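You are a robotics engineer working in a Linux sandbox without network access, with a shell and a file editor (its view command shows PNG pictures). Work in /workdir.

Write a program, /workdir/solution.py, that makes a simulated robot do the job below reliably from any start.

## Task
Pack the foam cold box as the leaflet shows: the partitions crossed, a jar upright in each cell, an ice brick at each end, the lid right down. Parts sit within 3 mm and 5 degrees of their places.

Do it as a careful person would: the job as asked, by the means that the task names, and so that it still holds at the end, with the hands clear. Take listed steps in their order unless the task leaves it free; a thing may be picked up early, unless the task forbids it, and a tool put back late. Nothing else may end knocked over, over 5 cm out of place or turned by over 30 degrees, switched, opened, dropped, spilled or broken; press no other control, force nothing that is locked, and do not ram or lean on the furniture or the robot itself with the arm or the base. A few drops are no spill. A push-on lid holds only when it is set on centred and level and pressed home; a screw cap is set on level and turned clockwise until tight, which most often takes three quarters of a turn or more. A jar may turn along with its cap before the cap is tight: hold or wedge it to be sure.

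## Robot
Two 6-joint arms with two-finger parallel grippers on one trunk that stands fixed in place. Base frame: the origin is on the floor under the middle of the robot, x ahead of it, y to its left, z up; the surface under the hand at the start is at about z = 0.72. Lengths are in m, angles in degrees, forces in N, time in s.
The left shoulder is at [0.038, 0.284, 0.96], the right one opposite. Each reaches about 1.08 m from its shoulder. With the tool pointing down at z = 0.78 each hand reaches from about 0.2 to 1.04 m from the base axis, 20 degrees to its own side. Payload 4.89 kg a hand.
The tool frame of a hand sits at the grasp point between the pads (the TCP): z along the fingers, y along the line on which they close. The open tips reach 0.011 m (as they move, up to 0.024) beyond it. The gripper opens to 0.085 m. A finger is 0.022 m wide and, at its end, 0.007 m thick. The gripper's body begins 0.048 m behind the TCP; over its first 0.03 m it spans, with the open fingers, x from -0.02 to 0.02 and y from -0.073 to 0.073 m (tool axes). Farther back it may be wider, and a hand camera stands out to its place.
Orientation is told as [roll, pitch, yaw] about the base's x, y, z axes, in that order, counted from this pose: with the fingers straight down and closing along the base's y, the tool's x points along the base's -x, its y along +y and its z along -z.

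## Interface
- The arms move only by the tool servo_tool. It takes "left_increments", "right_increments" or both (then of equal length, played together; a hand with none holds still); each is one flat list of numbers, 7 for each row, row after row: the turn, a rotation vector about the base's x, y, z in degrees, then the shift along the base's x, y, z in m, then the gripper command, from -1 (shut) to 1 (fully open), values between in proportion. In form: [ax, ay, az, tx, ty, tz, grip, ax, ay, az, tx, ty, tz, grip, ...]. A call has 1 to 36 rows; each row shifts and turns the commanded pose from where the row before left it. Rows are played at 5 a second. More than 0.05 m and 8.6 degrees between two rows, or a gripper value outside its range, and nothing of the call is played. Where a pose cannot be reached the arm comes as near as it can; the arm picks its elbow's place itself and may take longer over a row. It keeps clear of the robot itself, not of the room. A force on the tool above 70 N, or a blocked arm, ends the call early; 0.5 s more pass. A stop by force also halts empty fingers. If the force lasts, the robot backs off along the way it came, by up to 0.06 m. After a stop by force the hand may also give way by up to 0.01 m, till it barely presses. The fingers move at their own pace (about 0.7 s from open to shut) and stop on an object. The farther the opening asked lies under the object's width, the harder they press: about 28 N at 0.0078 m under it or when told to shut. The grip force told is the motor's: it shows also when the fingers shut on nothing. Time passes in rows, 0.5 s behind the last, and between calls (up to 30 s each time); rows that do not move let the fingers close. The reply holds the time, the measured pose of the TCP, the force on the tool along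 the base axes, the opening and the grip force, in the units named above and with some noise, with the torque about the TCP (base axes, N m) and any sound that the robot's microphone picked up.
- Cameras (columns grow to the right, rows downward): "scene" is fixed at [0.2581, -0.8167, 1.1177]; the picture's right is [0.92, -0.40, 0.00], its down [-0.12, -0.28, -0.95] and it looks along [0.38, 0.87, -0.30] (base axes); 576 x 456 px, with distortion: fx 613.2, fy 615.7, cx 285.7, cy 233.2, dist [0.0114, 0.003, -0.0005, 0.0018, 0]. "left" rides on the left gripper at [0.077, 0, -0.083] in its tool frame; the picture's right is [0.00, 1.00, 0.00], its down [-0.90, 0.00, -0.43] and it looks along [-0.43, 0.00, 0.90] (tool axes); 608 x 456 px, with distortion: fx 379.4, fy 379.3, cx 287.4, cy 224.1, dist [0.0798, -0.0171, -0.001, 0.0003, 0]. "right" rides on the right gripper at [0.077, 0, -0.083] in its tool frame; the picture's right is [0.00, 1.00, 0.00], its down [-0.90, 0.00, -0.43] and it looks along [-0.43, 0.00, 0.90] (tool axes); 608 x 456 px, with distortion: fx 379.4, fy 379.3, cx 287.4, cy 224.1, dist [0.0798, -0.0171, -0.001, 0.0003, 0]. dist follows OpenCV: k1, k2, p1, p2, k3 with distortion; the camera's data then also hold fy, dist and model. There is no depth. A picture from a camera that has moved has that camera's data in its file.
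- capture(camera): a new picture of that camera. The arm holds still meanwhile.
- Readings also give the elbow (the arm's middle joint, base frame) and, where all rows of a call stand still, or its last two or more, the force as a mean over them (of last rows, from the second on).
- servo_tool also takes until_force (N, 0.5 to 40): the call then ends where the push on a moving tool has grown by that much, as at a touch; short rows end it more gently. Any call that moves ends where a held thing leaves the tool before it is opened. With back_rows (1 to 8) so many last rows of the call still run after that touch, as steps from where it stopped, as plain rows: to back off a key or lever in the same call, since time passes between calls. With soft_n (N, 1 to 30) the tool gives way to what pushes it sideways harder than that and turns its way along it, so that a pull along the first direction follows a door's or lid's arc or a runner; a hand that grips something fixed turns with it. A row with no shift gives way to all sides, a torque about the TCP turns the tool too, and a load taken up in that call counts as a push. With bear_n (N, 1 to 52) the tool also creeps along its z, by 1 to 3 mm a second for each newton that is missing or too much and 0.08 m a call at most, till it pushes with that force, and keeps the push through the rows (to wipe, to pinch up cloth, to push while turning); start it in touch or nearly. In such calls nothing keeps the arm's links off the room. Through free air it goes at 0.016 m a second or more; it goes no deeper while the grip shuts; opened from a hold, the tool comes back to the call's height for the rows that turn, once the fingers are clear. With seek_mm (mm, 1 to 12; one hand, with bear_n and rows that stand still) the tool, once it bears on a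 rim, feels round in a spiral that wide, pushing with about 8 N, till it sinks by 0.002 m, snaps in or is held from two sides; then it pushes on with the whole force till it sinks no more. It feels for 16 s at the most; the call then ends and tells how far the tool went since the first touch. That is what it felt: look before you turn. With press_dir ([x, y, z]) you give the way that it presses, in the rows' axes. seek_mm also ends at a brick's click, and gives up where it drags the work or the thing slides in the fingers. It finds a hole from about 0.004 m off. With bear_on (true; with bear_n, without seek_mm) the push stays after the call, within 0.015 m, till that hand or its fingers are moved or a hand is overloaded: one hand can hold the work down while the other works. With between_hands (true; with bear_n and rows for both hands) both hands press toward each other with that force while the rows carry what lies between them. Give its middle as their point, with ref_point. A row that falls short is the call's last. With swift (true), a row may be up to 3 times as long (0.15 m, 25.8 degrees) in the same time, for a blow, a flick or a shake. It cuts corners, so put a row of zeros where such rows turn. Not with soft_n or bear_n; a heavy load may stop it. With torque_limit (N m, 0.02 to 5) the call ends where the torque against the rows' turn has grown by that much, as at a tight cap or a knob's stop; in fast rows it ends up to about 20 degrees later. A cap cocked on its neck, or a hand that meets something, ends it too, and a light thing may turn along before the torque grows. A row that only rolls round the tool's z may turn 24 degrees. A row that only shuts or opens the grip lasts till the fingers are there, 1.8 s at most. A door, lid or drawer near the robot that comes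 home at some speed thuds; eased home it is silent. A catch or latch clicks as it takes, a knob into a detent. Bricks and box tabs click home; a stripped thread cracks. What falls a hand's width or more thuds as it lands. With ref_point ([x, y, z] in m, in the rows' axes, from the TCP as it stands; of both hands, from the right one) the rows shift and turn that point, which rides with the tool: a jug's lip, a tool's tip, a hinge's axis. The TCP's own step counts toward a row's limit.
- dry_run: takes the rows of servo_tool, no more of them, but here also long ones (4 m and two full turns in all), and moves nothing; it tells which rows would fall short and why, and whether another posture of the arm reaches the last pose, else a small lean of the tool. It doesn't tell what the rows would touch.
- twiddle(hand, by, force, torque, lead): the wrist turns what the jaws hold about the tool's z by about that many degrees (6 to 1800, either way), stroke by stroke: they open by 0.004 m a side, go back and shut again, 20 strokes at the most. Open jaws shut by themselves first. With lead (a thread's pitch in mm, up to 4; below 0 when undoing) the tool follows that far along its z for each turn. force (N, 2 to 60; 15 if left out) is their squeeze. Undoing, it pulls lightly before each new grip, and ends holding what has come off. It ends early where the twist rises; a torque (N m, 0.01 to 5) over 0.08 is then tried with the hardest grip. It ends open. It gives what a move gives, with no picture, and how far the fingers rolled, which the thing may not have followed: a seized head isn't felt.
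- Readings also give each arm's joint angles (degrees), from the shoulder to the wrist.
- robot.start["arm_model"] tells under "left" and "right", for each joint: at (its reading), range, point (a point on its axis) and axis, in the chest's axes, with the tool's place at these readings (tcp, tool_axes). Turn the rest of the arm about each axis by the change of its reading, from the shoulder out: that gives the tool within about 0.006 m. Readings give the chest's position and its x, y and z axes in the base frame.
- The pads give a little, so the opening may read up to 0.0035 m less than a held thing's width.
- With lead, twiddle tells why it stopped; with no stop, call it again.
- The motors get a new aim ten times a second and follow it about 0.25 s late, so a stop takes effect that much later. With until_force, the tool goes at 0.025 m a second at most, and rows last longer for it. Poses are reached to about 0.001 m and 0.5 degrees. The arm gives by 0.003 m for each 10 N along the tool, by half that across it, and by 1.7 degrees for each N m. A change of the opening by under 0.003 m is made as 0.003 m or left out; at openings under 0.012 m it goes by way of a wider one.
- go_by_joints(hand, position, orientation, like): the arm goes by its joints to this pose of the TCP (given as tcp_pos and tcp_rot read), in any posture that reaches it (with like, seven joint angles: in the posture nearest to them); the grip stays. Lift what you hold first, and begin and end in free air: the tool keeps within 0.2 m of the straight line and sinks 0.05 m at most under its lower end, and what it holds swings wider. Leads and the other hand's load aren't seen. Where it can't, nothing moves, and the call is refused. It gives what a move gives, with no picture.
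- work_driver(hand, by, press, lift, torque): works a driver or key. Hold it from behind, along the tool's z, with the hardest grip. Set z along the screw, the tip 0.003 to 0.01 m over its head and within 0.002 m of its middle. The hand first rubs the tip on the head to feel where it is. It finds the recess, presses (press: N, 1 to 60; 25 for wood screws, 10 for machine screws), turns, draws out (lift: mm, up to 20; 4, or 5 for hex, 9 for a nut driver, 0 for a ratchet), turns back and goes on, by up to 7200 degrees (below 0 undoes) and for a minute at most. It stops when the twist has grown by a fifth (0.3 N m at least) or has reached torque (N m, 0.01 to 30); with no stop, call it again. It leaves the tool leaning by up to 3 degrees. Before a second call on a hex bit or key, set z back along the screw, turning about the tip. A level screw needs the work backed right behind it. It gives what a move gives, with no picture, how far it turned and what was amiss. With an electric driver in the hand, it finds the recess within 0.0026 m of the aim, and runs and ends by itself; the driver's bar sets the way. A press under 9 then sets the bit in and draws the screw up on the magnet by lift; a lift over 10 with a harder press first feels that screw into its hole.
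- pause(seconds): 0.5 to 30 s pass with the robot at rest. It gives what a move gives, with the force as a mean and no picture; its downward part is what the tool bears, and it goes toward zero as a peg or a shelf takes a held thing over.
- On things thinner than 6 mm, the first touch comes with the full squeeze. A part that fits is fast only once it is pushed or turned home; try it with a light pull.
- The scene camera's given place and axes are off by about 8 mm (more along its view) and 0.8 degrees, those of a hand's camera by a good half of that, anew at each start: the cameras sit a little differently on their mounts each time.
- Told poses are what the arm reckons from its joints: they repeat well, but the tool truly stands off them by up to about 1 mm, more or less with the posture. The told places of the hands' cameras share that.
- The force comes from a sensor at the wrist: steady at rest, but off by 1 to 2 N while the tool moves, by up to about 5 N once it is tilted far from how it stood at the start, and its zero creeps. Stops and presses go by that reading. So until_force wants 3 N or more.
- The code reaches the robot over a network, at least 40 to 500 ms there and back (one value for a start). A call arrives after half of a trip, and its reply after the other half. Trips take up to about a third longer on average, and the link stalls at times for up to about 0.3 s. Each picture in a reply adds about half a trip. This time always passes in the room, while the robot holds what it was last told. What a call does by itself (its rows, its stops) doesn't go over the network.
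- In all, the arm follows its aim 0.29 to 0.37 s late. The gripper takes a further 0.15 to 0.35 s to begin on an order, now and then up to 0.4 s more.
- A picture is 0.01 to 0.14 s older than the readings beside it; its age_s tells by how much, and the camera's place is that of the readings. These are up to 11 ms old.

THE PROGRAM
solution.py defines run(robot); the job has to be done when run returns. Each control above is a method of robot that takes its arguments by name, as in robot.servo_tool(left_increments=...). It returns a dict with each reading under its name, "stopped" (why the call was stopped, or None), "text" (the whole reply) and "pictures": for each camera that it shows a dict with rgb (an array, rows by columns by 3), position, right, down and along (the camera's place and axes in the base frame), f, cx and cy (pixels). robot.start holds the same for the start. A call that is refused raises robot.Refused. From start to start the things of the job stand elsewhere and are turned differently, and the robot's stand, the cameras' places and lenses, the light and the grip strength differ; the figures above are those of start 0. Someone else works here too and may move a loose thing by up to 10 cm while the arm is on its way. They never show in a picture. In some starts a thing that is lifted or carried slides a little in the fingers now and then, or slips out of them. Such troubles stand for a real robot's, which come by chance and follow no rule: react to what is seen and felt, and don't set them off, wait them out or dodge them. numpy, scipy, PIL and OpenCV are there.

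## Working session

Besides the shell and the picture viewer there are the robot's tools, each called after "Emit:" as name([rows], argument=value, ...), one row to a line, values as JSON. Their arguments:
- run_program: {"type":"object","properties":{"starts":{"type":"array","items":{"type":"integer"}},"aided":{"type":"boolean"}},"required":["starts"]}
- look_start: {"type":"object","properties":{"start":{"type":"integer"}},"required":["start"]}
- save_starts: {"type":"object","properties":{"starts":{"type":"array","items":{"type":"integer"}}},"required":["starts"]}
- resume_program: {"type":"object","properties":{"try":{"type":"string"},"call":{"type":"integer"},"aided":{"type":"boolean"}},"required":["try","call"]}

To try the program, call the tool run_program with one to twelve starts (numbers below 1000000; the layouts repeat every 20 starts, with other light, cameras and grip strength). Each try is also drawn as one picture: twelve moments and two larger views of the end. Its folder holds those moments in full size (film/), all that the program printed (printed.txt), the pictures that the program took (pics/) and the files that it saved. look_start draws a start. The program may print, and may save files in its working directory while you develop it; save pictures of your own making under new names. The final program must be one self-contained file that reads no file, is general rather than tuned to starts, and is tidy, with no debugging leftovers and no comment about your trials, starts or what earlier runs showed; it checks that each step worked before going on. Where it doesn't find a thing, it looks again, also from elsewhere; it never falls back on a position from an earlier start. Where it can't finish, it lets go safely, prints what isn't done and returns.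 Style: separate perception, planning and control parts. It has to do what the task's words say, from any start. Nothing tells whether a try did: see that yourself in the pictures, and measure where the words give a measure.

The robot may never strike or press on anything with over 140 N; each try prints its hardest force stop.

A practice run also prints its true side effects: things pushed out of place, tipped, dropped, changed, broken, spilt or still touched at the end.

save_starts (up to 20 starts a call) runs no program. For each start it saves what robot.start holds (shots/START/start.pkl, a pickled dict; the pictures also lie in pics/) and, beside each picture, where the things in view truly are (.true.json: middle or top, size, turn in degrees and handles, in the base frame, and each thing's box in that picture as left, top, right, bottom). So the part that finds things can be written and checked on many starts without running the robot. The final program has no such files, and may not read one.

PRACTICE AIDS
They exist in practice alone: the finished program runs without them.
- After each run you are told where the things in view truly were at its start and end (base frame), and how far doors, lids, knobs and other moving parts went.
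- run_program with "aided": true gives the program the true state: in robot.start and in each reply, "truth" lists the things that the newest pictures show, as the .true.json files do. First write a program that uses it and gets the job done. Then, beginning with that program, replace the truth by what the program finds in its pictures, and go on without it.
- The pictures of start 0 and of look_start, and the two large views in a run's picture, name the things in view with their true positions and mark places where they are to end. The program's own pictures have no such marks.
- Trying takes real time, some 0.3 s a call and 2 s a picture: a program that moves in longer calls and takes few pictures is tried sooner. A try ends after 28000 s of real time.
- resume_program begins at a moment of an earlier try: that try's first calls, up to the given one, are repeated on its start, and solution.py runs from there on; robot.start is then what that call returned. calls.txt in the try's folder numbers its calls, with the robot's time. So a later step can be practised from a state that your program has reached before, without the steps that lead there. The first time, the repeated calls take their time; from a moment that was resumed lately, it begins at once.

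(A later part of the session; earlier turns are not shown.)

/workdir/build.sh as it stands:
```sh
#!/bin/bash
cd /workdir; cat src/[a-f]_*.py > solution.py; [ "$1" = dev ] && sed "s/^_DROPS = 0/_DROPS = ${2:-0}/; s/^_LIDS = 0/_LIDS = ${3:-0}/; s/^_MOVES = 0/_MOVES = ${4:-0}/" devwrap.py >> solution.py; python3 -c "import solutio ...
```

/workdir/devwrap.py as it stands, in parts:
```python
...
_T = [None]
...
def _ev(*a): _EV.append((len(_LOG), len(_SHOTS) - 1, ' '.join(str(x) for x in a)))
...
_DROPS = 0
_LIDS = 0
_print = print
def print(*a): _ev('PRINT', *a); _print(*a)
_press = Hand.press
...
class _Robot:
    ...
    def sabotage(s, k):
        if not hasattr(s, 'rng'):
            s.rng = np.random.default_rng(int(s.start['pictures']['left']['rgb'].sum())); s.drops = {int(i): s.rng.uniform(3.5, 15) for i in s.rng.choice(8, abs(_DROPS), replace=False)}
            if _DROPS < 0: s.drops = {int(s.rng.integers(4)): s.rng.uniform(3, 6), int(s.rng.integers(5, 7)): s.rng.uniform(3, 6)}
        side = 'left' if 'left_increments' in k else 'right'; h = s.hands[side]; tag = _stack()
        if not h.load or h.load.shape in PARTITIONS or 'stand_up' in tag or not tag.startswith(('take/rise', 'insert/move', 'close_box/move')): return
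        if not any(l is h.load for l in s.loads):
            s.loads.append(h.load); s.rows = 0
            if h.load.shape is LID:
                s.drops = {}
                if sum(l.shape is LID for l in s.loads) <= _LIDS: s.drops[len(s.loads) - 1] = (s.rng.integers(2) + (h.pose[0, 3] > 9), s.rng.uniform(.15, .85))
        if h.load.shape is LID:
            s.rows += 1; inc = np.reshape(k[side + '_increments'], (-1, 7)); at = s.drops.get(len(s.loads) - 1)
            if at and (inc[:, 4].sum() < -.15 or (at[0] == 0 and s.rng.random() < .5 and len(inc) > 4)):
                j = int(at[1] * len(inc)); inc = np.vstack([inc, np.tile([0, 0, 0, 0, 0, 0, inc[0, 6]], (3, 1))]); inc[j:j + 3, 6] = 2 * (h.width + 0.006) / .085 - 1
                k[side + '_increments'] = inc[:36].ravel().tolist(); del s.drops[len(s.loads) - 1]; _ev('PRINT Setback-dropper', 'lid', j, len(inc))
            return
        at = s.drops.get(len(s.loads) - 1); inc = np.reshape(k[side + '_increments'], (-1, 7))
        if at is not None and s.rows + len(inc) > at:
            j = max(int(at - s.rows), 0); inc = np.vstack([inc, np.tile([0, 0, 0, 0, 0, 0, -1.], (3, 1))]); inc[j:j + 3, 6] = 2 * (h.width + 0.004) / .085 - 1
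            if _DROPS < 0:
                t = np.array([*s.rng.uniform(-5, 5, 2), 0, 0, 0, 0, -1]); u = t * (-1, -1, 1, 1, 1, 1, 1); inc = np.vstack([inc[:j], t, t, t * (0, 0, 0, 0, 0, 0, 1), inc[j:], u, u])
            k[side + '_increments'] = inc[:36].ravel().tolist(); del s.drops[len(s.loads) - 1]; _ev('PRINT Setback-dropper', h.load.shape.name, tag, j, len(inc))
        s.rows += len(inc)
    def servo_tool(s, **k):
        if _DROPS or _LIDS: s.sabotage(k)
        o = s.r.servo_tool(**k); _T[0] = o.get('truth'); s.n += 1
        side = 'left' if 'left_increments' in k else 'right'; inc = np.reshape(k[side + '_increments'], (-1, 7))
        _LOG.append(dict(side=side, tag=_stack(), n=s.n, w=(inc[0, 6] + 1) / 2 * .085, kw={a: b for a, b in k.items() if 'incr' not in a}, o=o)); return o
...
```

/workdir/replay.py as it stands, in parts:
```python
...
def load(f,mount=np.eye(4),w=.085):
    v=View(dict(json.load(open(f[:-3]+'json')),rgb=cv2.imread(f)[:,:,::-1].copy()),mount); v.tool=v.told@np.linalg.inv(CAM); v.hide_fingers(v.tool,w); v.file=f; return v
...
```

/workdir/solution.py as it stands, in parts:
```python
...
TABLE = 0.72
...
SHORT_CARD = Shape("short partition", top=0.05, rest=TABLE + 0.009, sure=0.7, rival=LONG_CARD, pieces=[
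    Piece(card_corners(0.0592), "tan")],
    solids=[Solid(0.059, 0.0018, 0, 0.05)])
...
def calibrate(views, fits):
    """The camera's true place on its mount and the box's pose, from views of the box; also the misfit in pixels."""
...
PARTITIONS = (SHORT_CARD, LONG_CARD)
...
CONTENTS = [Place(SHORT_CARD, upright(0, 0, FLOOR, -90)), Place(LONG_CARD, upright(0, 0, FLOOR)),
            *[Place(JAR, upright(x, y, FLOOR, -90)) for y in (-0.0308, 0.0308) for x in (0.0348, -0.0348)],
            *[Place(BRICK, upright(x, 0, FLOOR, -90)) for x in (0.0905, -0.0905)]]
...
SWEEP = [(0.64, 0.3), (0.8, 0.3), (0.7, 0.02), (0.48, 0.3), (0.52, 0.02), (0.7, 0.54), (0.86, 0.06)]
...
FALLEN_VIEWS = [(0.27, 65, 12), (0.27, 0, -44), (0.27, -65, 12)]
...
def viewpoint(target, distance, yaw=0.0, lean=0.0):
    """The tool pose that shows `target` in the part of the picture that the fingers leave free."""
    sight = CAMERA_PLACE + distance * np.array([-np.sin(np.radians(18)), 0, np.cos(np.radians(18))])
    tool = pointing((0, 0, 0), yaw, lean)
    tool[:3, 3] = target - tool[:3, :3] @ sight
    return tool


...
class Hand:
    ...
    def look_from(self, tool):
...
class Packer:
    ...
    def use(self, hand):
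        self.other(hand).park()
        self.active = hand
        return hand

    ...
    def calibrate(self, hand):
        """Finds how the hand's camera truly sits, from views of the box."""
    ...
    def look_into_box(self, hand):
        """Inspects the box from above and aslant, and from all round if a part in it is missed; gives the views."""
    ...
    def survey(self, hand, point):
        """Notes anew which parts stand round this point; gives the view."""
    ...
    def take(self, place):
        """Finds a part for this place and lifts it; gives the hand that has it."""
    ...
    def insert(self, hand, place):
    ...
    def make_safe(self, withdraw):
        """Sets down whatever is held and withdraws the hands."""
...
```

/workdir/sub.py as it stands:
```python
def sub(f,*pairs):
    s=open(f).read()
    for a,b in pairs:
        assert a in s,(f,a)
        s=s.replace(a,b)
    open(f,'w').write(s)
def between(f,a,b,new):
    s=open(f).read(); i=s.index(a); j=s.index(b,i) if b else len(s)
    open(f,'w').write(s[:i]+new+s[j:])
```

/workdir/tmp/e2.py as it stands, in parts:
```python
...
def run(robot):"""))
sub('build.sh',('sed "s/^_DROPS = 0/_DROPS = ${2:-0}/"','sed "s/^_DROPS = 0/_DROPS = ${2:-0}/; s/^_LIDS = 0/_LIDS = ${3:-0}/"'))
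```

```bash
cd /workdir && for r in 032_start65 034_start13 038_start105; do echo == $r; cat runs/$r/printed.txt | head; done; cat showlog.py; python3 - <<'E'
import pickle,glob,numpy as np
for r in sorted(glob.glob('runs/*/meta.pkl')):
    try: m=pickle.load(open(r,'rb'))
    except Exception as e: continue
    if not isinstance(m,dict) or 'ev' not in m: continue
    ev=m['ev']; last=-99
    for c,k,t in ev:
        if 'dropper' in t: last=c
        if 'slipped' in t and c-last>6:
            L=m['log'][max(c-5,0):c]
            print(r[5:-9],t[15:50],[(l['tag'].split('/')[-3:] [0],round(l['o'][l['side']+'_tcp_pos'][2],3),(l['o']['stopped'] or '')[:0] , bool(l['o']['stopped'])) for l in L if l['o']['stopped']])
E
```

```text
== 032_start65
Setback: the short partition slipped out of the fingers.
Done: the box is packed and the lid is right down.
== 034_start13
Setback: the short partition slipped out of the fingers.
Setback: the jar slipped out of the fingers.
Setback: the jar slipped out of the fingers.
Setback: the ice brick slipped out of the fingers.
Done: the box is packed and the lid is right down.
== 038_start105
Setback: the short partition slipped out of the fingers.
Done: the box is packed and the lid is right down.
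import pickle,sys,re,numpy as np
def show(run,a=0,b=9999,pat='',calls=True):
    m=pickle.load(open(run+'/meta.pkl','rb')); prev={}; ev=m.get('ev',[])
    def out(s):
        if re.search(pat,s): print(s)
    for i,l in enumerate(m['log']+[None]):
        if a<=i<b:
            for c,k,t in ev:
                if c==i: out('   [%d] %s'%(k,t))
        if l is None: break
        o=l['o']; s=l['side']
        cur={(t['name'][:9],tuple(t['centre']),t.get('yaw'),t.get('tilt')) for t in o.get('truth',[]) if t['name'].split()[-1] in('box','partition','jar','brick','lid')}
        ch=[c for c in cur if c not in prev]
        for c in cur: prev[c]=1
        if a<=i<b and calls:
            out(' '.join(str(x) for x in (i,s[0],l['tag'][-34:],o[s+'_tcp_pos'],'Fz',o[s+'_ft_force'][2],'w',o[s+'_gripper_width'],o[s+'_gripper_force'],(o['stopped'] or '')[28:58],ch if i else '')))
if __name__=='__main__': show(sys.argv[1],int(sys.argv[2]),int(sys.argv[3]),*sys.argv[4:5])
011_start30 the ice brick slipped out of the fi [('set_down', 0.87, '', True)]
011_start33 the jar slipped out of the fingers. [('rise', 0.899, '', True)]
011_start33 the ice brick slipped out of the fi [('rise', 0.899, '', True)]
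011_start34 the jar slipped out of the fingers. [('insert', 0.9, '', True)]
011_start38 the ice brick slipped out of the fi [('rise', 0.898, '', True)]
011_start39 the lid slipped out of the fingers. [('close_box', 0.893, '', True)]
017_start50 the lid slipped out of the fingers. [('rise', 0.871, '', True)]
017_start50 the lid slipped out of the fingers. [('rise', 0.846, '', True)]
020_start42 the lid slipped out of the fingers. [('holds', 0.894, '', True)]
020_start42 the lid slipped out of the fingers. [('rise', 0.924, '', True)]
020_start42 the lid slipped out of the fingers. [('put_back', 0.922, '', True)]
020_start53 the lid slipped out of the fingers. [('rise', 0.898, '', True)]
020_start54 the lid slipped out of the fingers. [('put_back', 0.923, '', True)]
020_start54 the lid slipped out of the fingers. [('close_box', 0.895, '', True)]
024_start42 the lid slipped out of the fingers. [('holds', 0.893, '', True)]
024_start46 the lid slipped out of the fingers. [('put_back', 0.904, '', True)]
024_start46 the lid slipped out of the fingers. [('put_back', 0.897, '', True)]
024_start46 the lid slipped out of the fingers. [('rise', 0.927, '', True)]
024_start46 the lid slipped out of the fingers. [('holds', 0.926, '', True)]
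024_start46 the lid slipped out of the fingers. [('rise', 0.929, '', True)]
024_start46 the lid slipped out of the fingers. [('rise', 0.933, '', True)]
024_start53 the lid slipped out of the fingers. [('close_box', 0.895, '', True)]
024_start55 the jar slipped out of the fingers. [('rise', 0.899, '', True)]
024_start56 the ice brick slipped out of the fi [('rise', 0.894, '', True)]
024_start56 the lid slipped out of the fingers. [('rise', 0.936, '', True)]
024_start56 the lid slipped out of the fingers. [('put_back', 0.896, '', True)]
024_start56 the lid slipped out of the fingers. [('rise', 0.894, '', True)]
024_start56 the lid slipped out of the fingers. [('rise', 0.864, '', True)]
024_start57 the lid slipped out of the fingers. [('rise', 0.895, '', True)]
024_start61 the lid slipped out of the fingers. [('holds', 0.893, '', True)]
024_start61 the lid slipped out of the fingers. [('close_box', 0.894, '', True)]
024_start61 the lid slipped out of the fingers. [('rise', 0.893, '', True)]
024_start61 the lid slipped out of the fingers. [('rise', 0.893, '', True)]
024_start87 the ice brick slipped out of the fi [('rise', 0.892, '', True)]
024_start87 the lid slipped out of the fingers. [('rise', 0.894, '', True)]
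024_start87 the lid slipped out of the fingers. [('rise', 0.885, '', True)]
024_start87 the lid slipped out of the fingers. [('rise', 0.891, '', True)]
024_start87 the lid slipped out of the fingers. [('rise', 0.889, '', True)]
025_start57 the ice brick slipped out of the fi [('rise', 0.892, '', True)]
025_start61 the jar slipped out of the fingers. [('insert', 0.9, '', True)]
025_start61 the lid slipped out of the fingers. [('rise', 0.896, '', True)]
032_start65 the short partition slipped out of  [('rise', 0.873, '', True)]
032_start77 the ice brick slipped out of the fi [('rise', 0.893, '', True)]
032_start77 the ice brick slipped out of the fi [('rise', 0.893, '', True)]
033_start79 the jar slipped out of the fingers. [('rise', 0.899, '', True)]
033_start79 the jar slipped out of the fingers. [('insert', 0.898, '', True)]
033_start87 the jar slipped out of the fingers. [('rise', 0.899, '', True)]
033_start87 the ice brick slipped out of the fi [('rise', 0.895, '', True)]
033_start89 the jar slipped out of the fingers. [('rise', 0.9, '', True)]
033_start89 the lid slipped out of the fingers. [('close_box', 0.904, '', True)]
034_start13 the short partition slipped out of  [('rise', 0.872, '', True)]
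034_start13 the jar slipped out of the fingers. [('rise', 0.899, '', True)]
034_start77 the jar slipped out of the fingers. [('insert', 0.899, '', True)]
034_start87 the jar slipped out of the fingers. [('rise', 0.9, '', True)]
034_start87 the lid slipped out of the fingers. [('close_box', 0.894, '', True)]
041_start0 the ice brick slipped out of the fi [('rise', 0.893, '', True)]
041_start0 the ice brick slipped out of the fi [('rise', 0.894, '', True)]
041_start119 the jar slipped out of the fingers. [('rise', 0.899, '', True)]
```

```bash
cd /workdir && PYTHONPATH=. python3 - <<'E'
from sub import *
sub('devwrap.py',
("_LIDS = 0\n","_LIDS = 0\n_CARDS = 0\n"),
("        if not h.load or h.load.shape in PARTITIONS or","        if h.load and h.load.shape in PARTITIONS: return s.card_drop(k, side, h, tag)\n        if not h.load or"),
("        if _DROPS or _LIDS: s.sabotage(k)","        if _DROPS or _LIDS or _CARDS: s.sabotage(k)"),
("    def servo_tool(s, **k):\n",'''    def card_drop(s, k, side, h, tag):
        done = s.__dict__.setdefault('cards', set()); shape = h.load.shape; inc = np.reshape(k[side + '_increments'], (-1, 7))
        if shape in done or not _CARDS & (1 if shape is SHORT_CARD else 2) or not tag.endswith('insert/move') or np.linalg.norm(inc[:, 3:5].sum(axis=0)) < .15: return
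        j = int(s.rng.uniform(0, .85) * len(inc)); inc = np.vstack([inc, np.tile([0, 0, 0, 0, 0, 0, -1.], (3, 1))]); inc[j:j + 3, 6] = 2 * 0.013 / .085 - 1
        k[side + '_increments'] = inc[:36].ravel().tolist(); done.add(shape); _ev('PRINT Setback-dropper', shape.name, j, len(inc))
    def servo_tool(s, **k):
'''))
sub('build.sh',('s/^_MOVES = 0/_MOVES = ${4:-0}/','s/^_MOVES = 0/_MOVES = ${4:-0}/; s/^_CARDS = 0/_CARDS = ${5:-0}/'))
E
cat > exp/e17.py <<'E'
def _go(p):
    for hand in reversed(p.hands): p.calibrate(p.use(hand))
    both = int(p.box[0,3]*1e5)%2
    global _CARDS
    _CARDS = 3 if both else 2
    for place in CONTENTS[:2]:
        p.look_into_box(p.active)
        try: p.insert(p.take(place), place); continue
        except Setback as e: print(e); p.make_safe(Hand.rise)
        h=p.active; p.look_into_box(h); found=None
        for x,y in SWEEP[:3:2]:
            p.survey(h,np.array([x,y,TABLE+.06]))
            found=next((t for t in _T[0] if t['name']==place.shape.name),found)
        print(found and (found['centre'],found['tilt'],found['size']))
        if found:
            for st in FALLEN_VIEWS: h.look_from(viewpoint(np.array(found['centre']),*st))
Packer.run=_go
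E
./build.sh dev 0 0 0 3 && cat exp/e17.py >> solution.py && python3 -c "import solution"
```

```text
2065 solution.py
```

Emit:
run_program(starts=[40,41,42,43,44,45,46,47,48,49,50,51], aided=true)

```text
start 40: the program ran to its end; ended at 149 s after 69 calls; force stops 0; side effects: none; picture: runs/044_start40/film.png
truly, at the start (base frame, m): foam cold box middle [0.659, -0.045, 0.755], turned -90.0 degrees; short partition middle [0.528, 0.301, 0.754], turned -93.0 degrees; long partition middle [0.58, 0.298, 0.754], turned -93.0 degrees; crab roe jar middle [0.607, -0.247, 0.76], turned -85.0 degrees; crab roe jar middle [0.614, -0.331, 0.76], turned -85.0 degrees; crab roe jar middle [0.525, -0.254, 0.76], turned -85.0 degrees; crab roe jar middle [0.532, -0.338, 0.76], turned -85.0 degrees; blue ice brick middle [0.717, -0.24, 0.759], turned -85.0 degrees; blue ice brick middle [0.723, -0.32, 0.759], turned -85.0 degrees; foam lid middle [0.706, 0.29, 0.759], turned -93.0 degrees; red tape gun middle [0.654, -0.486, 0.749], turned 2.0 degrees; new waybill label middle [0.595, -0.615, 0.795], turned -90.0 degrees; jar tray middle [0.635, -0.287, 0.727], turned -85.0 degrees; label feeder middle [0.621, -0.615, 0.757], turned -90.0 degrees; partition rack middle [0.648, 0.293, 0.732], turned -93.0 degrees; cold box leaflet middle [0.932, -0.067, 0.853], turned -91.0 degrees
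truly, at the end (base frame, m): foam cold box middle [0.66, -0.045, 0.755], turned -90.0 degrees; short partition middle [0.66, -0.045, 0.759], turned -180.0 degrees; long partition middle [0.661, -0.045, 0.759], turned -90.0 degrees; crab roe jar middle [0.607, -0.247, 0.76], turned -85.0 degrees; crab roe jar middle [0.614, -0.331, 0.76], turned -85.0 degrees; crab roe jar middle [0.525, -0.254, 0.76], turned -85.0 degrees; crab roe jar middle [0.532, -0.338, 0.76], turned -85.0 degrees; blue ice brick middle [0.717, -0.24, 0.759], turned -85.0 degrees; blue ice brick middle [0.723, -0.32, 0.759], turned -85.0 degrees; foam lid middle [0.706, 0.29, 0.759], turned -93.0 degrees; jar tray middle [0.635, -0.287, 0.727], turned -85.0 degrees; cold box leaflet middle [0.932, -0.067, 0.853], turned -91.0 degrees; new waybill label middle [0.595, -0.615, 0.795], turned -90.0 degrees; partition rack middle [0.648, 0.293, 0.732], turned -93.0 degrees; red tape gun middle [0.654, -0.486, 0.749], turned 2.0 degrees; label feeder middle [0.621, -0.615, 0.757], turned -90.0 degrees

start 41: the program ran to its end; ended at 183 s after 73 calls; force stops 0; side effects: none; picture: runs/044_start41/film.png
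truly, at the start (base frame, m): foam cold box middle [0.7, -0.04, 0.755], turned -90.0 degrees; short partition middle [0.586, 0.291, 0.754], turned -89.0 degrees; long partition middle [0.638, 0.292, 0.754], turned -89.0 degrees; crab roe jar middle [0.659, -0.249, 0.76], turned -96.0 degrees; crab roe jar middle [0.65, -0.332, 0.76], turned -96.0 degrees; crab roe jar middle [0.578, -0.24, 0.76], turned -96.0 degrees; crab roe jar middle [0.569, -0.323, 0.76], turned -96.0 degrees; blue ice brick middle [0.769, -0.263, 0.759], turned -96.0 degrees; blue ice brick middle [0.76, -0.342, 0.759], turned -96.0 degrees; foam lid middle [0.764, 0.295, 0.759], turned -89.0 degrees; jar tray middle [0.68, -0.293, 0.727], turned -96.0 degrees; red tape gun middle [0.703, -0.486, 0.749], turned 2.0 degrees; new waybill label middle [0.645, -0.615, 0.795], turned -90.0 degrees; label feeder middle [0.671, -0.615, 0.757], turned -90.0 degrees; partition rack middle [0.706, 0.294, 0.732], turned -89.0 degrees
truly, at the end (base frame, m): foam cold box middle [0.698, -0.04, 0.755], turned -90.0 degrees; short partition middle [0.698, -0.04, 0.759], turned -180.0 degrees; long partition middle [0.698, -0.04, 0.759], turned -90.0 degrees; crab roe jar middle [0.659, -0.249, 0.76], turned -96.0 degrees; crab roe jar middle [0.65, -0.332, 0.76], turned -96.0 degrees; crab roe jar middle [0.578, -0.24, 0.76], turned -96.0 degrees; crab roe jar middle [0.569, -0.323, 0.76], turned -96.0 degrees; blue ice brick middle [0.769, -0.263, 0.759], turned -96.0 degrees; blue ice brick middle [0.76, -0.342, 0.759], turned -96.0 degrees; foam lid middle [0.763, 0.295, 0.759], turned -89.0 degrees; jar tray middle [0.68, -0.293, 0.727], turned -96.0 degrees; cold box leaflet middle [1.028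, -0.046, 0.853], turned -95.0 degrees; partition rack middle [0.705, 0.293, 0.732], turned -89.0 degrees; new waybill label middle [0.645, -0.615, 0.795], turned -90.0 degrees; red tape gun middle [0.703, -0.486, 0.749], turned 2.0 degrees; label feeder middle [0.671, -0.615, 0.757], turned -90.0 degrees

start 42: the program ran to its end; ended at 153 s after 69 calls; force stops 0; side effects: none; picture: runs/044_start42/film.png
truly, at the start (base frame, m): foam cold box middle [0.742, -0.091, 0.755], turned -91.0 degrees; short partition middle [0.629, 0.254, 0.754], turned -91.0 degrees; long partition middle [0.681, 0.253, 0.754], turned -91.0 degrees; crab roe jar middle [0.724, -0.301, 0.76], turned -84.0 degrees; crab roe jar middle [0.733, -0.385, 0.76], turned -84.0 degrees; crab roe jar middle [0.643, -0.31, 0.76], turned -84.0 degrees; crab roe jar middle [0.652, -0.393, 0.76], turned -84.0 degrees; blue ice brick middle [0.834, -0.292, 0.759], turned -84.0 degrees; blue ice brick middle [0.842, -0.371, 0.759], turned -84.0 degrees; foam lid middle [0.807, 0.251, 0.759], turned -91.0 degrees; partition rack middle [0.749, 0.252, 0.732], turned -91.0 degrees; jar tray middle [0.754, -0.34, 0.727], turned -84.0 degrees; red tape gun middle [0.753, -0.536, 0.749], turned 2.0 degrees; new waybill label middle [0.695, -0.665, 0.795], turned -90.0 degrees; label feeder middle [0.721, -0.665, 0.757], turned -90.0 degrees
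truly, at the end (base frame, m): foam cold box middle [0.742, -0.092, 0.755], turned -90.0 degrees; short partition middle [0.742, -0.092, 0.759], turned 180.0 degrees; long partition middle [0.741, -0.092, 0.759], turned -90.0 degrees; crab roe jar middle [0.724, -0.301, 0.76], turned -84.0 degrees; crab roe jar middle [0.733, -0.385, 0.76], turned -84.0 degrees; crab roe jar middle [0.643, -0.31, 0.76], turned -84.0 degrees; crab roe jar middle [0.652, -0.393, 0.76], turned -84.0 degrees; blue ice brick middle [0.834, -0.292, 0.759], turned -84.0 degrees; blue ice brick middle [0.842, -0.371, 0.759], turned -84.0 degrees; foam lid middle [0.807, 0.251, 0.759], turned -91.0 degrees; jar tray middle [0.754, -0.34, 0.727], turned -84.0 degrees; cold box leaflet middle [1.051, -0.107, 0.853], turned -97.0 degrees; partition rack middle [0.749, 0.252, 0.732], turned -91.0 degrees; red tape gun middle [0.753, -0.536, 0.749], turned 2.0 degrees; new waybill label middle [0.695, -0.665, 0.795], turned -90.0 degrees

start 43: the program ran to its end; ended at 154 s after 69 calls; force stops 0; side effects: none; picture: runs/044_start43/film.png
truly, at the start (base frame, m): foam cold box middle [0.75, 0.06, 0.755], turned -90.0 degrees; short partition middle [0.627, 0.384, 0.754], turned -91.0 degrees; long partition middle [0.679, 0.383, 0.754], turned -91.0 degrees; crab roe jar middle [0.702, -0.145, 0.76], turned -94.0 degrees; crab roe jar middle [0.696, -0.228, 0.76], turned -94.0 degrees; crab roe jar middle [0.62, -0.139, 0.76], turned -94.0 degrees; crab roe jar middle [0.614, -0.223, 0.76], turned -94.0 degrees; blue ice brick middle [0.811, -0.154, 0.759], turned -94.0 degrees; blue ice brick middle [0.806, -0.234, 0.759], turned -94.0 degrees; foam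 lid middle [0.841, 0.386, 0.759], turned 164.0 degrees; new waybill label middle [0.695, -0.515, 0.795], turned -90.0 degrees; red tape gun middle [0.753, -0.386, 0.749], turned 2.0 degrees; label feeder middle [0.721, -0.515, 0.757], turned -90.0 degrees; jar tray middle [0.724, -0.188, 0.727], turned -94.0 degrees
truly, at the end (base frame, m): foam cold box middle [0.75, 0.06, 0.755], turned -90.0 degrees; short partition middle [0.75, 0.059, 0.759], turned 180.0 degrees; long partition middle [0.749, 0.06, 0.759], turned -90.0 degrees; crab roe jar middle [0.702, -0.145, 0.76], turned -94.0 degrees; crab roe jar middle [0.696, -0.228, 0.76], turned -94.0 degrees; crab roe jar middle [0.62, -0.139, 0.76], turned -94.0 degrees; crab roe jar middle [0.614, -0.223, 0.76], turned -94.0 degrees; blue ice brick middle [0.811, -0.154, 0.759], turned -94.0 degrees; blue ice brick middle [0.806, -0.234, 0.759], turned -94.0 degrees; foam lid middle [0.841, 0.386, 0.759], turned 164.0 degrees; jar tray middle [0.724, -0.188, 0.727], turned -94.0 degrees; cold box leaflet middle [1.008, -0.038, 0.853], turned -92.0 degrees; partition rack middle [0.747, 0.382, 0.732], turned -91.0 degrees; new waybill label middle [0.695, -0.515, 0.795], turned -90.0 degrees; label feeder middle [0.721, -0.515, 0.757], turned -90.0 degrees; red tape gun middle [0.753, -0.386, 0.749], turned 2.0 degrees

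start 44: the program ran to its end; ended at 180 s after 76 calls; force stops 0; side effects: none; picture: runs/044_start44/film.png
truly, at the start (base frame, m): foam cold box middle [0.757, 0.059, 0.755], turned -83.0 degrees; short partition middle [0.607, 0.387, 0.754], turned -90.0 degrees; long partition middle [0.659, 0.387, 0.754], turned -90.0 degrees; crab roe jar middle [0.712, -0.159, 0.76], turned -83.0 degrees; crab roe jar middle [0.722, -0.242, 0.76], turned -83.0 degrees; crab roe jar middle [0.631, -0.168, 0.76], turned -83.0 degrees; crab roe jar middle [0.64, -0.252, 0.76], turned -83.0 degrees; blue ice brick middle [0.822, -0.148, 0.759], turned -83.0 degrees; blue ice brick middle [0.831, -0.228, 0.759], turned -83.0 degrees; foam lid middle [0.821, 0.424, 0.759], turned -37.0 degrees; partition rack middle [0.727, 0.387, 0.732], turned -90.0 degrees; new waybill label middle [0.695, -0.515, 0.795], turned -90.0 degrees; red tape gun middle [0.754, -0.386, 0.749], turned 2.0 degrees; label feeder middle [0.721, -0.515, 0.757], turned -90.0 degrees; jar tray middle [0.742, -0.198, 0.727], turned -83.0 degrees; cold box leaflet middle [1.036, 0.015, 0.853], turned -85.0 degrees
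truly, at the end (base frame, m): foam cold box middle [0.756, 0.059, 0.755], turned -83.0 degrees; short partition middle [0.756, 0.059, 0.759], turned -173.0 degrees; long partition middle [0.756, 0.059, 0.759], turned -83.0 degrees; crab roe jar middle [0.712, -0.159, 0.76], turned -83.0 degrees; crab roe jar middle [0.722, -0.242, 0.76], turned -83.0 degrees; crab roe jar middle [0.631, -0.168, 0.76], turned -83.0 degrees; crab roe jar middle [0.64, -0.252, 0.76], turned -83.0 degrees; blue ice brick middle [0.822, -0.148, 0.759], turned -83.0 degrees; blue ice brick middle [0.831, -0.228, 0.759], turned -83.0 degrees; foam lid middle [0.819, 0.424, 0.759], turned -37.0 degrees; jar tray middle [0.742, -0.198, 0.727], turned -83.0 degrees; cold box leaflet middle [1.036, 0.015, 0.853], turned -85.0 degrees; partition rack middle [0.726, 0.387, 0.732], turned -90.0 degrees; new waybill label middle [0.695, -0.515, 0.795], turned -90.0 degrees; label feeder middle [0.721, -0.515, 0.757], turned -90.0 degrees; red tape gun middle [0.754, -0.386, 0.749], turned 2.0 degrees

start 45: the program ran to its end; ended at 221 s after 98 calls; force stops 0; side effects: none; picture: runs/044_start45/film.png
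truly, at the start (base frame, m): foam cold box middle [0.74, 0.009, 0.755], turned -122.0 degrees; short partition middle [0.639, 0.331, 0.754], turned -87.0 degrees; long partition middle [0.691, 0.333, 0.754], turned -87.0 degrees; crab roe jar middle [0.697, -0.215, 0.76], turned -87.0 degrees; crab roe jar middle [0.701, -0.299, 0.76], turned -87.0 degrees; crab roe jar middle [0.615, -0.219, 0.76], turned -87.0 degrees; crab roe jar middle [0.619, -0.303, 0.76], turned -87.0 degrees; blue ice brick middle [0.807, -0.212, 0.759], turned -87.0 degrees; blue ice brick middle [0.811, -0.291, 0.759], turned -87.0 degrees; foam lid middle [0.8, 0.374, 0.759], turned -95.0 degrees; new waybill label middle [0.695, -0.565, 0.795], turned -90.0 degrees; red tape gun middle [0.753, -0.436, 0.749], turned 2.0 degrees; jar tray middle [0.724, -0.256, 0.727], turned -87.0 degrees; label feeder middle [0.721, -0.565, 0.757], turned -90.0 degrees
truly, at the end (base frame, m): foam cold box middle [0.741, 0.009, 0.755], turned -122.0 degrees; short partition middle [0.741, 0.009, 0.759], turned 148.0 degrees; long partition middle [0.741, 0.008, 0.759], turned -122.0 degrees; crab roe jar middle [0.697, -0.215, 0.76], turned -87.0 degrees; crab roe jar middle [0.701, -0.299, 0.76], turned -87.0 degrees; crab roe jar middle [0.615, -0.219, 0.76], turned -87.0 degrees; crab roe jar middle [0.619, -0.303, 0.76], turned -87.0 degrees; blue ice brick middle [0.807, -0.212, 0.759], turned -87.0 degrees; blue ice brick middle [0.811, -0.291, 0.759], turned -87.0 degrees; foam lid middle [0.821, 0.376, 0.759], turned -95.0 degrees; jar tray middle [0.724, -0.256, 0.727], turned -87.0 degrees; cold box leaflet middle [1.08, -0.059, 0.853], turned -90.0 degrees; partition rack middle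 [0.759, 0.337, 0.732], turned -87.0 degrees; new waybill label middle [0.695, -0.565, 0.795], turned -90.0 degrees; label feeder middle [0.721, -0.565, 0.757], turned -90.0 degrees; red tape gun middle [0.753, -0.436, 0.749], turned 2.0 degrees

start 46: the program ran to its end; ended at 167 s after 69 calls; force stops 0; side effects: none; picture: runs/044_start46/film.png
truly, at the start (base frame, m): foam cold box middle [0.7, 0.101, 0.755], turned -90.0 degrees; short partition middle [0.552, 0.43, 0.754], turned -88.0 degrees; long partition middle [0.604, 0.431, 0.754], turned -88.0 degrees; crab roe jar middle [0.696, -0.115, 0.76], turned -89.0 degrees; crab roe jar middle [0.698, -0.199, 0.76], turned -89.0 degrees; crab roe jar middle [0.614, -0.117, 0.76], turned -89.0 degrees; crab roe jar middle [0.616, -0.201, 0.76], turned -89.0 degrees; blue ice brick middle [0.806, -0.114, 0.759], turned -89.0 degrees; blue ice brick middle [0.808, -0.194, 0.759], turned -89.0 degrees; foam lid middle [0.73, 0.435, 0.759], turned -88.0 degrees; jar tray middle [0.722, -0.156, 0.727], turned -89.0 degrees; red tape gun middle [0.703, -0.336, 0.749], turned 2.0 degrees; new waybill label middle [0.645, -0.465, 0.795], turned -90.0 degrees; partition rack middle [0.672, 0.434, 0.732], turned -88.0 degrees; label feeder middle [0.671, -0.465, 0.757], turned -90.0 degrees
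truly, at the end (base frame, m): foam cold box middle [0.7, 0.101, 0.755], turned -90.0 degrees; short partition middle [0.7, 0.101, 0.759], turned 180.0 degrees; long partition middle [0.7, 0.101, 0.759], turned -90.0 degrees; crab roe jar middle [0.696, -0.115, 0.76], turned -89.0 degrees; crab roe jar middle [0.698, -0.199, 0.76], turned -89.0 degrees; crab roe jar middle [0.614, -0.117, 0.76], turned -89.0 degrees; crab roe jar middle [0.616, -0.201, 0.76], turned -89.0 degrees; blue ice brick middle [0.806, -0.114, 0.759], turned -89.0 degrees; blue ice brick middle [0.808, -0.194, 0.759], turned -89.0 degrees; foam lid middle [0.73, 0.435, 0.759], turned -88.0 degrees; jar tray middle [0.722, -0.156, 0.727], turned -89.0 degrees; cold box leaflet middle [1.008, -0.013, 0.853], turned -96.0 degrees; new waybill label middle [0.645, -0.465, 0.795], turned -90.0 degrees; partition rack middle [0.672, 0.434, 0.732], turned -88.0 degrees; label feeder middle [0.671, -0.465, 0.757], turned -90.0 degrees; red tape gun middle [0.703, -0.336, 0.749], turned 2.0 degrees

start 47: the program ran to its end; ended at 149 s after 70 calls; force stops 0; side effects: none; picture: runs/044_start47/film.png
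truly, at the start (base frame, m): foam cold box middle [0.72, 0.003, 0.755], turned -81.0 degrees; short partition middle [0.622, 0.342, 0.754], turned -92.0 degrees; long partition middle [0.674, 0.34, 0.754], turned -92.0 degrees; crab roe jar middle [0.732, -0.215, 0.76], turned -90.0 degrees; crab roe jar middle [0.731, -0.299, 0.76], turned -90.0 degrees; crab roe jar middle [0.65, -0.215, 0.76], turned -90.0 degrees; crab roe jar middle [0.649, -0.299, 0.76], turned -90.0 degrees; blue ice brick middle [0.842, -0.218, 0.759], turned -90.0 degrees; blue ice brick middle [0.841, -0.298, 0.759], turned -90.0 degrees; foam lid middle [0.8, 0.336, 0.759], turned -92.0 degrees; jar tray middle [0.756, -0.257, 0.727], turned -90.0 degrees; red tape gun middle [0.754, -0.436, 0.749], turned 2.0 degrees; new waybill label middle [0.695, -0.565, 0.795], turned -90.0 degrees; partition rack middle [0.742, 0.338, 0.732], turned -92.0 degrees; label feeder middle [0.721, -0.565, 0.757], turned -90.0 degrees
truly, at the end (base frame, m): foam cold box middle [0.719, 0.003, 0.755], turned -81.0 degrees; short partition middle [0.719, 0.003, 0.759], turned -171.0 degrees; long partition middle [0.719, 0.003, 0.759], turned -81.0 degrees; crab roe jar middle [0.732, -0.215, 0.76], turned -90.0 degrees; crab roe jar middle [0.731, -0.299, 0.76], turned -90.0 degrees; crab roe jar middle [0.65, -0.215, 0.76], turned -90.0 degrees; crab roe jar middle [0.649, -0.299, 0.76], turned -90.0 degrees; blue ice brick middle [0.842, -0.218, 0.759], turned -90.0 degrees; blue ice brick middle [0.841, -0.298, 0.759], turned -90.0 degrees; foam lid middle [0.8, 0.336, 0.759], turned -92.0 degrees; jar tray middle [0.756, -0.257, 0.727], turned -90.0 degrees; cold box leaflet middle [1.08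, -0.073, 0.853], turned -104.0 degrees; partition rack middle [0.742, 0.338, 0.732], turned -92.0 degrees; new waybill label middle [0.695, -0.565, 0.795], turned -90.0 degrees; red tape gun middle [0.754, -0.436, 0.749], turned 2.0 degrees; label feeder middle [0.721, -0.565, 0.757], turned -90.0 degrees

start 48: the program ran to its end; ended at 171 s after 77 calls; force stops 0; side effects: cold long is still touched; picture: runs/044_start48/film.png
truly, at the start (base frame, m): foam cold box middle [0.723, -0.045, 0.755], turned -89.0 degrees; short partition middle [0.604, 0.292, 0.754], turned -91.0 degrees; long partition middle [0.656, 0.291, 0.754], turned -91.0 degrees; crab roe jar middle [0.662, -0.249, 0.76], turned -94.0 degrees; crab roe jar middle [0.656, -0.333, 0.76], turned -94.0 degrees; crab roe jar middle [0.58, -0.243, 0.76], turned -94.0 degrees; crab roe jar middle [0.575, -0.327, 0.76], turned -94.0 degrees; blue ice brick middle [0.772, -0.258, 0.759], turned -94.0 degrees; blue ice brick middle [0.766, -0.338, 0.759], turned -94.0 degrees; foam lid middle [0.824, 0.327, 0.758], turned 86.0 degrees; new waybill label middle [0.645, -0.615, 0.795], turned -90.0 degrees; red tape gun middle [0.703, -0.486, 0.749], turned 2.0 degrees; label feeder middle [0.671, -0.615, 0.757], turned -90.0 degrees; partition rack middle [0.724, 0.291, 0.732], turned -91.0 degrees; jar tray middle [0.684, -0.292, 0.727], turned -94.0 degrees
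truly, at the end (base frame, m): foam cold box middle [0.724, -0.047, 0.755], turned -89.0 degrees; short partition middle [0.724, -0.048, 0.759], turned -179.0 degrees; long partition middle [0.724, -0.048, 0.759], turned -89.0 degrees; crab roe jar middle [0.662, -0.249, 0.76], turned -94.0 degrees; crab roe jar middle [0.656, -0.333, 0.76], turned -94.0 degrees; crab roe jar middle [0.58, -0.243, 0.76], turned -94.0 degrees; crab roe jar middle [0.575, -0.327, 0.76], turned -94.0 degrees; blue ice brick middle [0.772, -0.258, 0.759], turned -94.0 degrees; blue ice brick middle [0.766, -0.338, 0.759], turned -94.0 degrees; foam lid middle [0.824, 0.327, 0.758], turned 86.0 degrees; jar tray middle [0.684, -0.292, 0.727], turned -94.0 degrees; cold box leaflet middle [1.027, -0.126, 0.853], turned -102.0 degrees; partition rack middle [0.724, 0.291, 0.732], turned -91.0 degrees; new waybill label middle [0.645, -0.615, 0.795], turned -90.0 degrees; red tape gun middle [0.703, -0.486, 0.749], turned 2.0 degrees; label feeder middle [0.671, -0.615, 0.757], turned -90.0 degrees

start 49: the program ran to its end; ended at 194 s after 88 calls; force stops 0; side effects: none; picture: runs/044_start49/film.png
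truly, at the start (base frame, m): foam cold box middle [0.78, 0.05, 0.755], turned -79.0 degrees; short partition middle [0.655, 0.409, 0.754], turned -92.0 degrees; long partition middle [0.707, 0.408, 0.754], turned -92.0 degrees; crab roe jar middle [0.716, -0.16, 0.76], turned -89.0 degrees; crab roe jar middle [0.717, -0.244, 0.76], turned -89.0 degrees; crab roe jar middle [0.634, -0.161, 0.76], turned -89.0 degrees; crab roe jar middle [0.635, -0.245, 0.76], turned -89.0 degrees; blue ice brick middle [0.826, -0.161, 0.759], turned -89.0 degrees; blue ice brick middle [0.827, -0.241, 0.759], turned -89.0 degrees; foam lid middle [0.872, 0.418, 0.759], turned -25.0 degrees; new waybill label middle [0.695, -0.515, 0.795], turned -90.0 degrees; red tape gun middle [0.753, -0.386, 0.749], turned 2.0 degrees; label feeder middle [0.721, -0.515, 0.757], turned -90.0 degrees; jar tray middle [0.742, -0.202, 0.727], turned -89.0 degrees; partition rack middle [0.775, 0.406, 0.732], turned -92.0 degrees
truly, at the end (base frame, m): foam cold box middle [0.78, 0.05, 0.755], turned -78.0 degrees; short partition middle [0.78, 0.049, 0.759], turned -168.0 degrees; long partition middle [0.78, 0.049, 0.759], turned -78.0 degrees; crab roe jar middle [0.716, -0.16, 0.76], turned -89.0 degrees; crab roe jar middle [0.717, -0.244, 0.76], turned -89.0 degrees; crab roe jar middle [0.634, -0.161, 0.76], turned -89.0 degrees; crab roe jar middle [0.635, -0.245, 0.76], turned -89.0 degrees; blue ice brick middle [0.826, -0.161, 0.759], turned -89.0 degrees; blue ice brick middle [0.827, -0.241, 0.759], turned -89.0 degrees; foam lid middle [0.89, 0.417, 0.759], turned -25.0 degrees; cold box leaflet middle [1.026, 0.007, 0.853], turned -88.0 degrees; jar tray middle [0.742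, -0.202, 0.727], turned -89.0 degrees; new waybill label middle [0.695, -0.515, 0.795], turned -90.0 degrees; partition rack middle [0.775, 0.406, 0.732], turned -92.0 degrees; label feeder middle [0.721, -0.515, 0.757], turned -90.0 degrees; red tape gun middle [0.753, -0.386, 0.749], turned 2.0 degrees

start 50: the program ran to its end; ended at 157 s after 71 calls; force stops 0; side effects: none; picture: runs/044_start50/film.png
truly, at the start (base frame, m): foam cold box middle [0.682, -0.05, 0.755], turned -99.0 degrees; short partition middle [0.579, 0.307, 0.754], turned -90.0 degrees; long partition middle [0.631, 0.307, 0.754], turned -90.0 degrees; crab roe jar middle [0.678, -0.256, 0.76], turned -88.0 degrees; crab roe jar middle [0.681, -0.34, 0.76], turned -88.0 degrees; crab roe jar middle [0.597, -0.259, 0.76], turned -88.0 degrees; crab roe jar middle [0.599, -0.343, 0.76], turned -88.0 degrees; blue ice brick middle [0.788, -0.255, 0.759], turned -88.0 degrees; blue ice brick middle [0.791, -0.335, 0.759], turned -88.0 degrees; foam lid middle [0.757, 0.308, 0.759], turned -90.0 degrees; jar tray middle [0.705, -0.297, 0.727], turned -88.0 degrees; red tape gun middle [0.704, -0.486, 0.749], turned 2.0 degrees; new waybill label middle [0.645, -0.615, 0.795], turned -90.0 degrees; label feeder middle [0.671, -0.615, 0.757], turned -90.0 degrees
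truly, at the end (base frame, m): foam cold box middle [0.682, -0.051, 0.755], turned -99.0 degrees; short partition middle [0.681, -0.051, 0.759], turned 171.0 degrees; long partition middle [0.682, -0.052, 0.759], turned -98.0 degrees; crab roe jar middle [0.678, -0.256, 0.76], turned -88.0 degrees; crab roe jar middle [0.681, -0.34, 0.76], turned -88.0 degrees; crab roe jar middle [0.597, -0.259, 0.76], turned -88.0 degrees; crab roe jar middle [0.599, -0.343, 0.76], turned -88.0 degrees; blue ice brick middle [0.788, -0.255, 0.759], turned -88.0 degrees; blue ice brick middle [0.791, -0.335, 0.759], turned -88.0 degrees; foam lid middle [0.757, 0.308, 0.759], turned -90.0 degrees; jar tray middle [0.705, -0.297, 0.727], turned -88.0 degrees; cold box leaflet middle [1.031, 0.016, 0.853], turned -94.0 degrees; new waybill label middle [0.645, -0.615, 0.795], turned -90.0 degrees; partition rack middle [0.699, 0.308, 0.732], turned -90.0 degrees; red tape gun middle [0.704, -0.486, 0.749], turned 2.0 degrees; label feeder middle [0.671, -0.615, 0.757], turned -90.0 degrees

start 51: the program ran to its end; ended at 181 s after 76 calls; force stops 0; side effects: none; picture: runs/044_start51/film.png
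truly, at the start (base frame, m): foam cold box middle [0.735, -0.044, 0.755], turned -87.0 degrees; short partition middle [0.57, 0.312, 0.754], turned -94.0 degrees; long partition middle [0.622, 0.308, 0.754], turned -94.0 degrees; crab roe jar middle [0.648, -0.247, 0.76], turned -87.0 degrees; crab roe jar middle [0.652, -0.331, 0.76], turned -87.0 degrees; crab roe jar middle [0.566, -0.251, 0.76], turned -87.0 degrees; crab roe jar middle [0.57, -0.335, 0.76], turned -87.0 degrees; blue ice brick middle [0.758, -0.244, 0.759], turned -87.0 degrees; blue ice brick middle [0.762, -0.324, 0.759], turned -87.0 degrees; foam lid middle [0.783, 0.288, 0.759], turned 89.0 degrees; new waybill label middle [0.645, -0.615, 0.795], turned -90.0 degrees; red tape gun middle [0.704, -0.486, 0.749], turned 2.0 degrees; partition rack middle [0.689, 0.303, 0.732], turned -94.0 degrees; label feeder middle [0.671, -0.615, 0.757], turned -90.0 degrees; jar tray middle [0.675, -0.288, 0.727], turned -87.0 degrees
truly, at the end (base frame, m): foam cold box middle [0.735, -0.045, 0.755], turned -87.0 degrees; short partition middle [0.734, -0.045, 0.759], turned -177.0 degrees; long partition middle [0.735, -0.046, 0.759], turned -88.0 degrees; crab roe jar middle [0.648, -0.247, 0.76], turned -87.0 degrees; crab roe jar middle [0.652, -0.331, 0.76], turned -87.0 degrees; crab roe jar middle [0.566, -0.251, 0.76], turned -87.0 degrees; crab roe jar middle [0.57, -0.335, 0.76], turned -87.0 degrees; blue ice brick middle [0.758, -0.244, 0.759], turned -87.0 degrees; blue ice brick middle [0.762, -0.324, 0.759], turned -87.0 degrees; foam lid middle [0.782, 0.288, 0.759], turned 89.0 degrees; jar tray middle [0.675, -0.288, 0.727], turned -87.0 degrees; cold box leaflet middle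 [1.016, -0.128, 0.853], turned -88.0 degrees; partition rack middle [0.689, 0.303, 0.732], turned -94.0 degrees; new waybill label middle [0.645, -0.615, 0.795], turned -90.0 degrees; red tape gun middle [0.704, -0.486, 0.749], turned 2.0 degrees; label feeder middle [0.671, -0.615, 0.757], turned -90.0 degrees
```

```bash
cd /workdir && sed -i "s#not tag.endswith('insert/move')#'insert/move' not in tag#" devwrap.py && ./build.sh dev 0 0 0 3 && cat exp/e17.py >> solution.py && python3 -c "import solution"
```

```text
2065 solution.py
```

Emit:
run_program(starts=[40,41,42], aided=true)

```text
start 40: the program ran to its end; ended at 189 s after 87 calls; force stops 0; side effects: none; picture: runs/045_start40/film.png
truly, at the start (base frame, m): foam cold box middle [0.659, -0.045, 0.755], turned -90.0 degrees; short partition middle [0.528, 0.301, 0.754], turned -93.0 degrees; long partition middle [0.58, 0.298, 0.754], turned -93.0 degrees; crab roe jar middle [0.607, -0.247, 0.76], turned -85.0 degrees; crab roe jar middle [0.614, -0.331, 0.76], turned -85.0 degrees; crab roe jar middle [0.525, -0.254, 0.76], turned -85.0 degrees; crab roe jar middle [0.532, -0.338, 0.76], turned -85.0 degrees; blue ice brick middle [0.717, -0.24, 0.759], turned -85.0 degrees; blue ice brick middle [0.723, -0.32, 0.759], turned -85.0 degrees; foam lid middle [0.706, 0.29, 0.759], turned -93.0 degrees; red tape gun middle [0.654, -0.486, 0.749], turned 2.0 degrees; new waybill label middle [0.595, -0.615, 0.795], turned -90.0 degrees; jar tray middle [0.635, -0.287, 0.727], turned -85.0 degrees; label feeder middle [0.621, -0.615, 0.757], turned -90.0 degrees; partition rack middle [0.648, 0.293, 0.732], turned -93.0 degrees; cold box leaflet middle [0.932, -0.067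, 0.853], turned -91.0 degrees
truly, at the end (base frame, m): foam cold box middle [0.659, -0.045, 0.755], turned -90.0 degrees; short partition middle [0.658, -0.045, 0.759], turned -180.0 degrees; long partition middle [0.604, 0.201, 0.754], turned -92.0 degrees; crab roe jar middle [0.607, -0.247, 0.76], turned -85.0 degrees; crab roe jar middle [0.614, -0.331, 0.76], turned -85.0 degrees; crab roe jar middle [0.525, -0.254, 0.76], turned -85.0 degrees; crab roe jar middle [0.532, -0.338, 0.76], turned -85.0 degrees; blue ice brick middle [0.717, -0.24, 0.759], turned -85.0 degrees; blue ice brick middle [0.723, -0.32, 0.759], turned -85.0 degrees; foam lid middle [0.706, 0.29, 0.759], turned -93.0 degrees; partition rack middle [0.648, 0.293, 0.732], turned -93.0 degrees; new waybill label middle [0.595, -0.615, 0.795], turned -90.0 degrees; red tape gun middle [0.654, -0.486, 0.749], turned 2.0 degrees; label feeder middle [0.621, -0.615, 0.757], turned -90.0 degrees; jar tray middle [0.635, -0.287, 0.727], turned -85.0 degrees
the long partition slipped out of the fingers
([0.604, 0.201, 0.754], 0, [0.15, 0.003, 0.05])

start 41: the program ran to its end; ended at 218 s after 88 calls; force stops 0; side effects: none; picture: runs/045_start41/film.png
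truly, at the start (base frame, m): foam cold box middle [0.7, -0.04, 0.755], turned -90.0 degrees; short partition middle [0.586, 0.291, 0.754], turned -89.0 degrees; long partition middle [0.638, 0.292, 0.754], turned -89.0 degrees; crab roe jar middle [0.659, -0.249, 0.76], turned -96.0 degrees; crab roe jar middle [0.65, -0.332, 0.76], turned -96.0 degrees; crab roe jar middle [0.578, -0.24, 0.76], turned -96.0 degrees; crab roe jar middle [0.569, -0.323, 0.76], turned -96.0 degrees; blue ice brick middle [0.769, -0.263, 0.759], turned -96.0 degrees; blue ice brick middle [0.76, -0.342, 0.759], turned -96.0 degrees; foam lid middle [0.764, 0.295, 0.759], turned -89.0 degrees; jar tray middle [0.68, -0.293, 0.727], turned -96.0 degrees; red tape gun middle [0.703, -0.486, 0.749], turned 2.0 degrees; new waybill label middle [0.645, -0.615, 0.795], turned -90.0 degrees; label feeder middle [0.671, -0.615, 0.757], turned -90.0 degrees; partition rack middle [0.706, 0.294, 0.732], turned -89.0 degrees
truly, at the end (base frame, m): foam cold box middle [0.7, -0.04, 0.755], turned -90.0 degrees; short partition middle [0.699, -0.041, 0.759], turned 180.0 degrees; long partition middle [0.688, 0.01, 0.812], turned -90.0 degrees; crab roe jar middle [0.659, -0.249, 0.76], turned -96.0 degrees; crab roe jar middle [0.65, -0.332, 0.76], turned -96.0 degrees; crab roe jar middle [0.578, -0.24, 0.76], turned -96.0 degrees; crab roe jar middle [0.569, -0.323, 0.76], turned -96.0 degrees; blue ice brick middle [0.769, -0.263, 0.759], turned -96.0 degrees; blue ice brick middle [0.76, -0.342, 0.759], turned -96.0 degrees; foam lid middle [0.763, 0.295, 0.759], turned -89.0 degrees; partition rack middle [0.705, 0.293, 0.732], turned -89.0 degrees; new waybill label middle [0.645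, -0.615, 0.795], turned -90.0 degrees; cold box leaflet middle [1.028, -0.046, 0.853], turned -95.0 degrees; red tape gun middle [0.703, -0.486, 0.749], turned 2.0 degrees; label feeder middle [0.671, -0.615, 0.757], turned -90.0 degrees; jar tray middle [0.68, -0.293, 0.727], turned -96.0 degrees
the long partition slipped out of the fingers
([0.688, 0.01, 0.812], 3, [0.15, 0.003, 0.05])

start 42: the program ran to its end; ended at 187 s after 85 calls; force stops 0; side effects: none; picture: runs/045_start42/film.png
truly, at the start (base frame, m): foam cold box middle [0.742, -0.091, 0.755], turned -91.0 degrees; short partition middle [0.629, 0.254, 0.754], turned -91.0 degrees; long partition middle [0.681, 0.253, 0.754], turned -91.0 degrees; crab roe jar middle [0.724, -0.301, 0.76], turned -84.0 degrees; crab roe jar middle [0.733, -0.385, 0.76], turned -84.0 degrees; crab roe jar middle [0.643, -0.31, 0.76], turned -84.0 degrees; crab roe jar middle [0.652, -0.393, 0.76], turned -84.0 degrees; blue ice brick middle [0.834, -0.292, 0.759], turned -84.0 degrees; blue ice brick middle [0.842, -0.371, 0.759], turned -84.0 degrees; foam lid middle [0.807, 0.251, 0.759], turned -91.0 degrees; partition rack middle [0.749, 0.252, 0.732], turned -91.0 degrees; jar tray middle [0.754, -0.34, 0.727], turned -84.0 degrees; red tape gun middle [0.753, -0.536, 0.749], turned 2.0 degrees; new waybill label middle [0.695, -0.665, 0.795], turned -90.0 degrees; label feeder middle [0.721, -0.665, 0.757], turned -90.0 degrees
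truly, at the end (base frame, m): foam cold box middle [0.742, -0.091, 0.755], turned -90.0 degrees; short partition middle [0.742, -0.091, 0.759], turned 180.0 degrees; long partition middle [0.681, 0.249, 0.754], turned -91.0 degrees; crab roe jar middle [0.724, -0.301, 0.76], turned -84.0 degrees; crab roe jar middle [0.733, -0.385, 0.76], turned -84.0 degrees; crab roe jar middle [0.643, -0.31, 0.76], turned -84.0 degrees; crab roe jar middle [0.652, -0.393, 0.76], turned -84.0 degrees; blue ice brick middle [0.834, -0.292, 0.759], turned -84.0 degrees; blue ice brick middle [0.842, -0.371, 0.759], turned -84.0 degrees; foam lid middle [0.807, 0.251, 0.759], turned -91.0 degrees; partition rack middle [0.749, 0.252, 0.732], turned -91.0 degrees; new waybill label middle [0.695, -0.665, 0.795], turned -90.0 degrees
the long partition slipped out of the fingers
([0.681, 0.249, 0.754], 0, [0.15, 0.003, 0.05])
```

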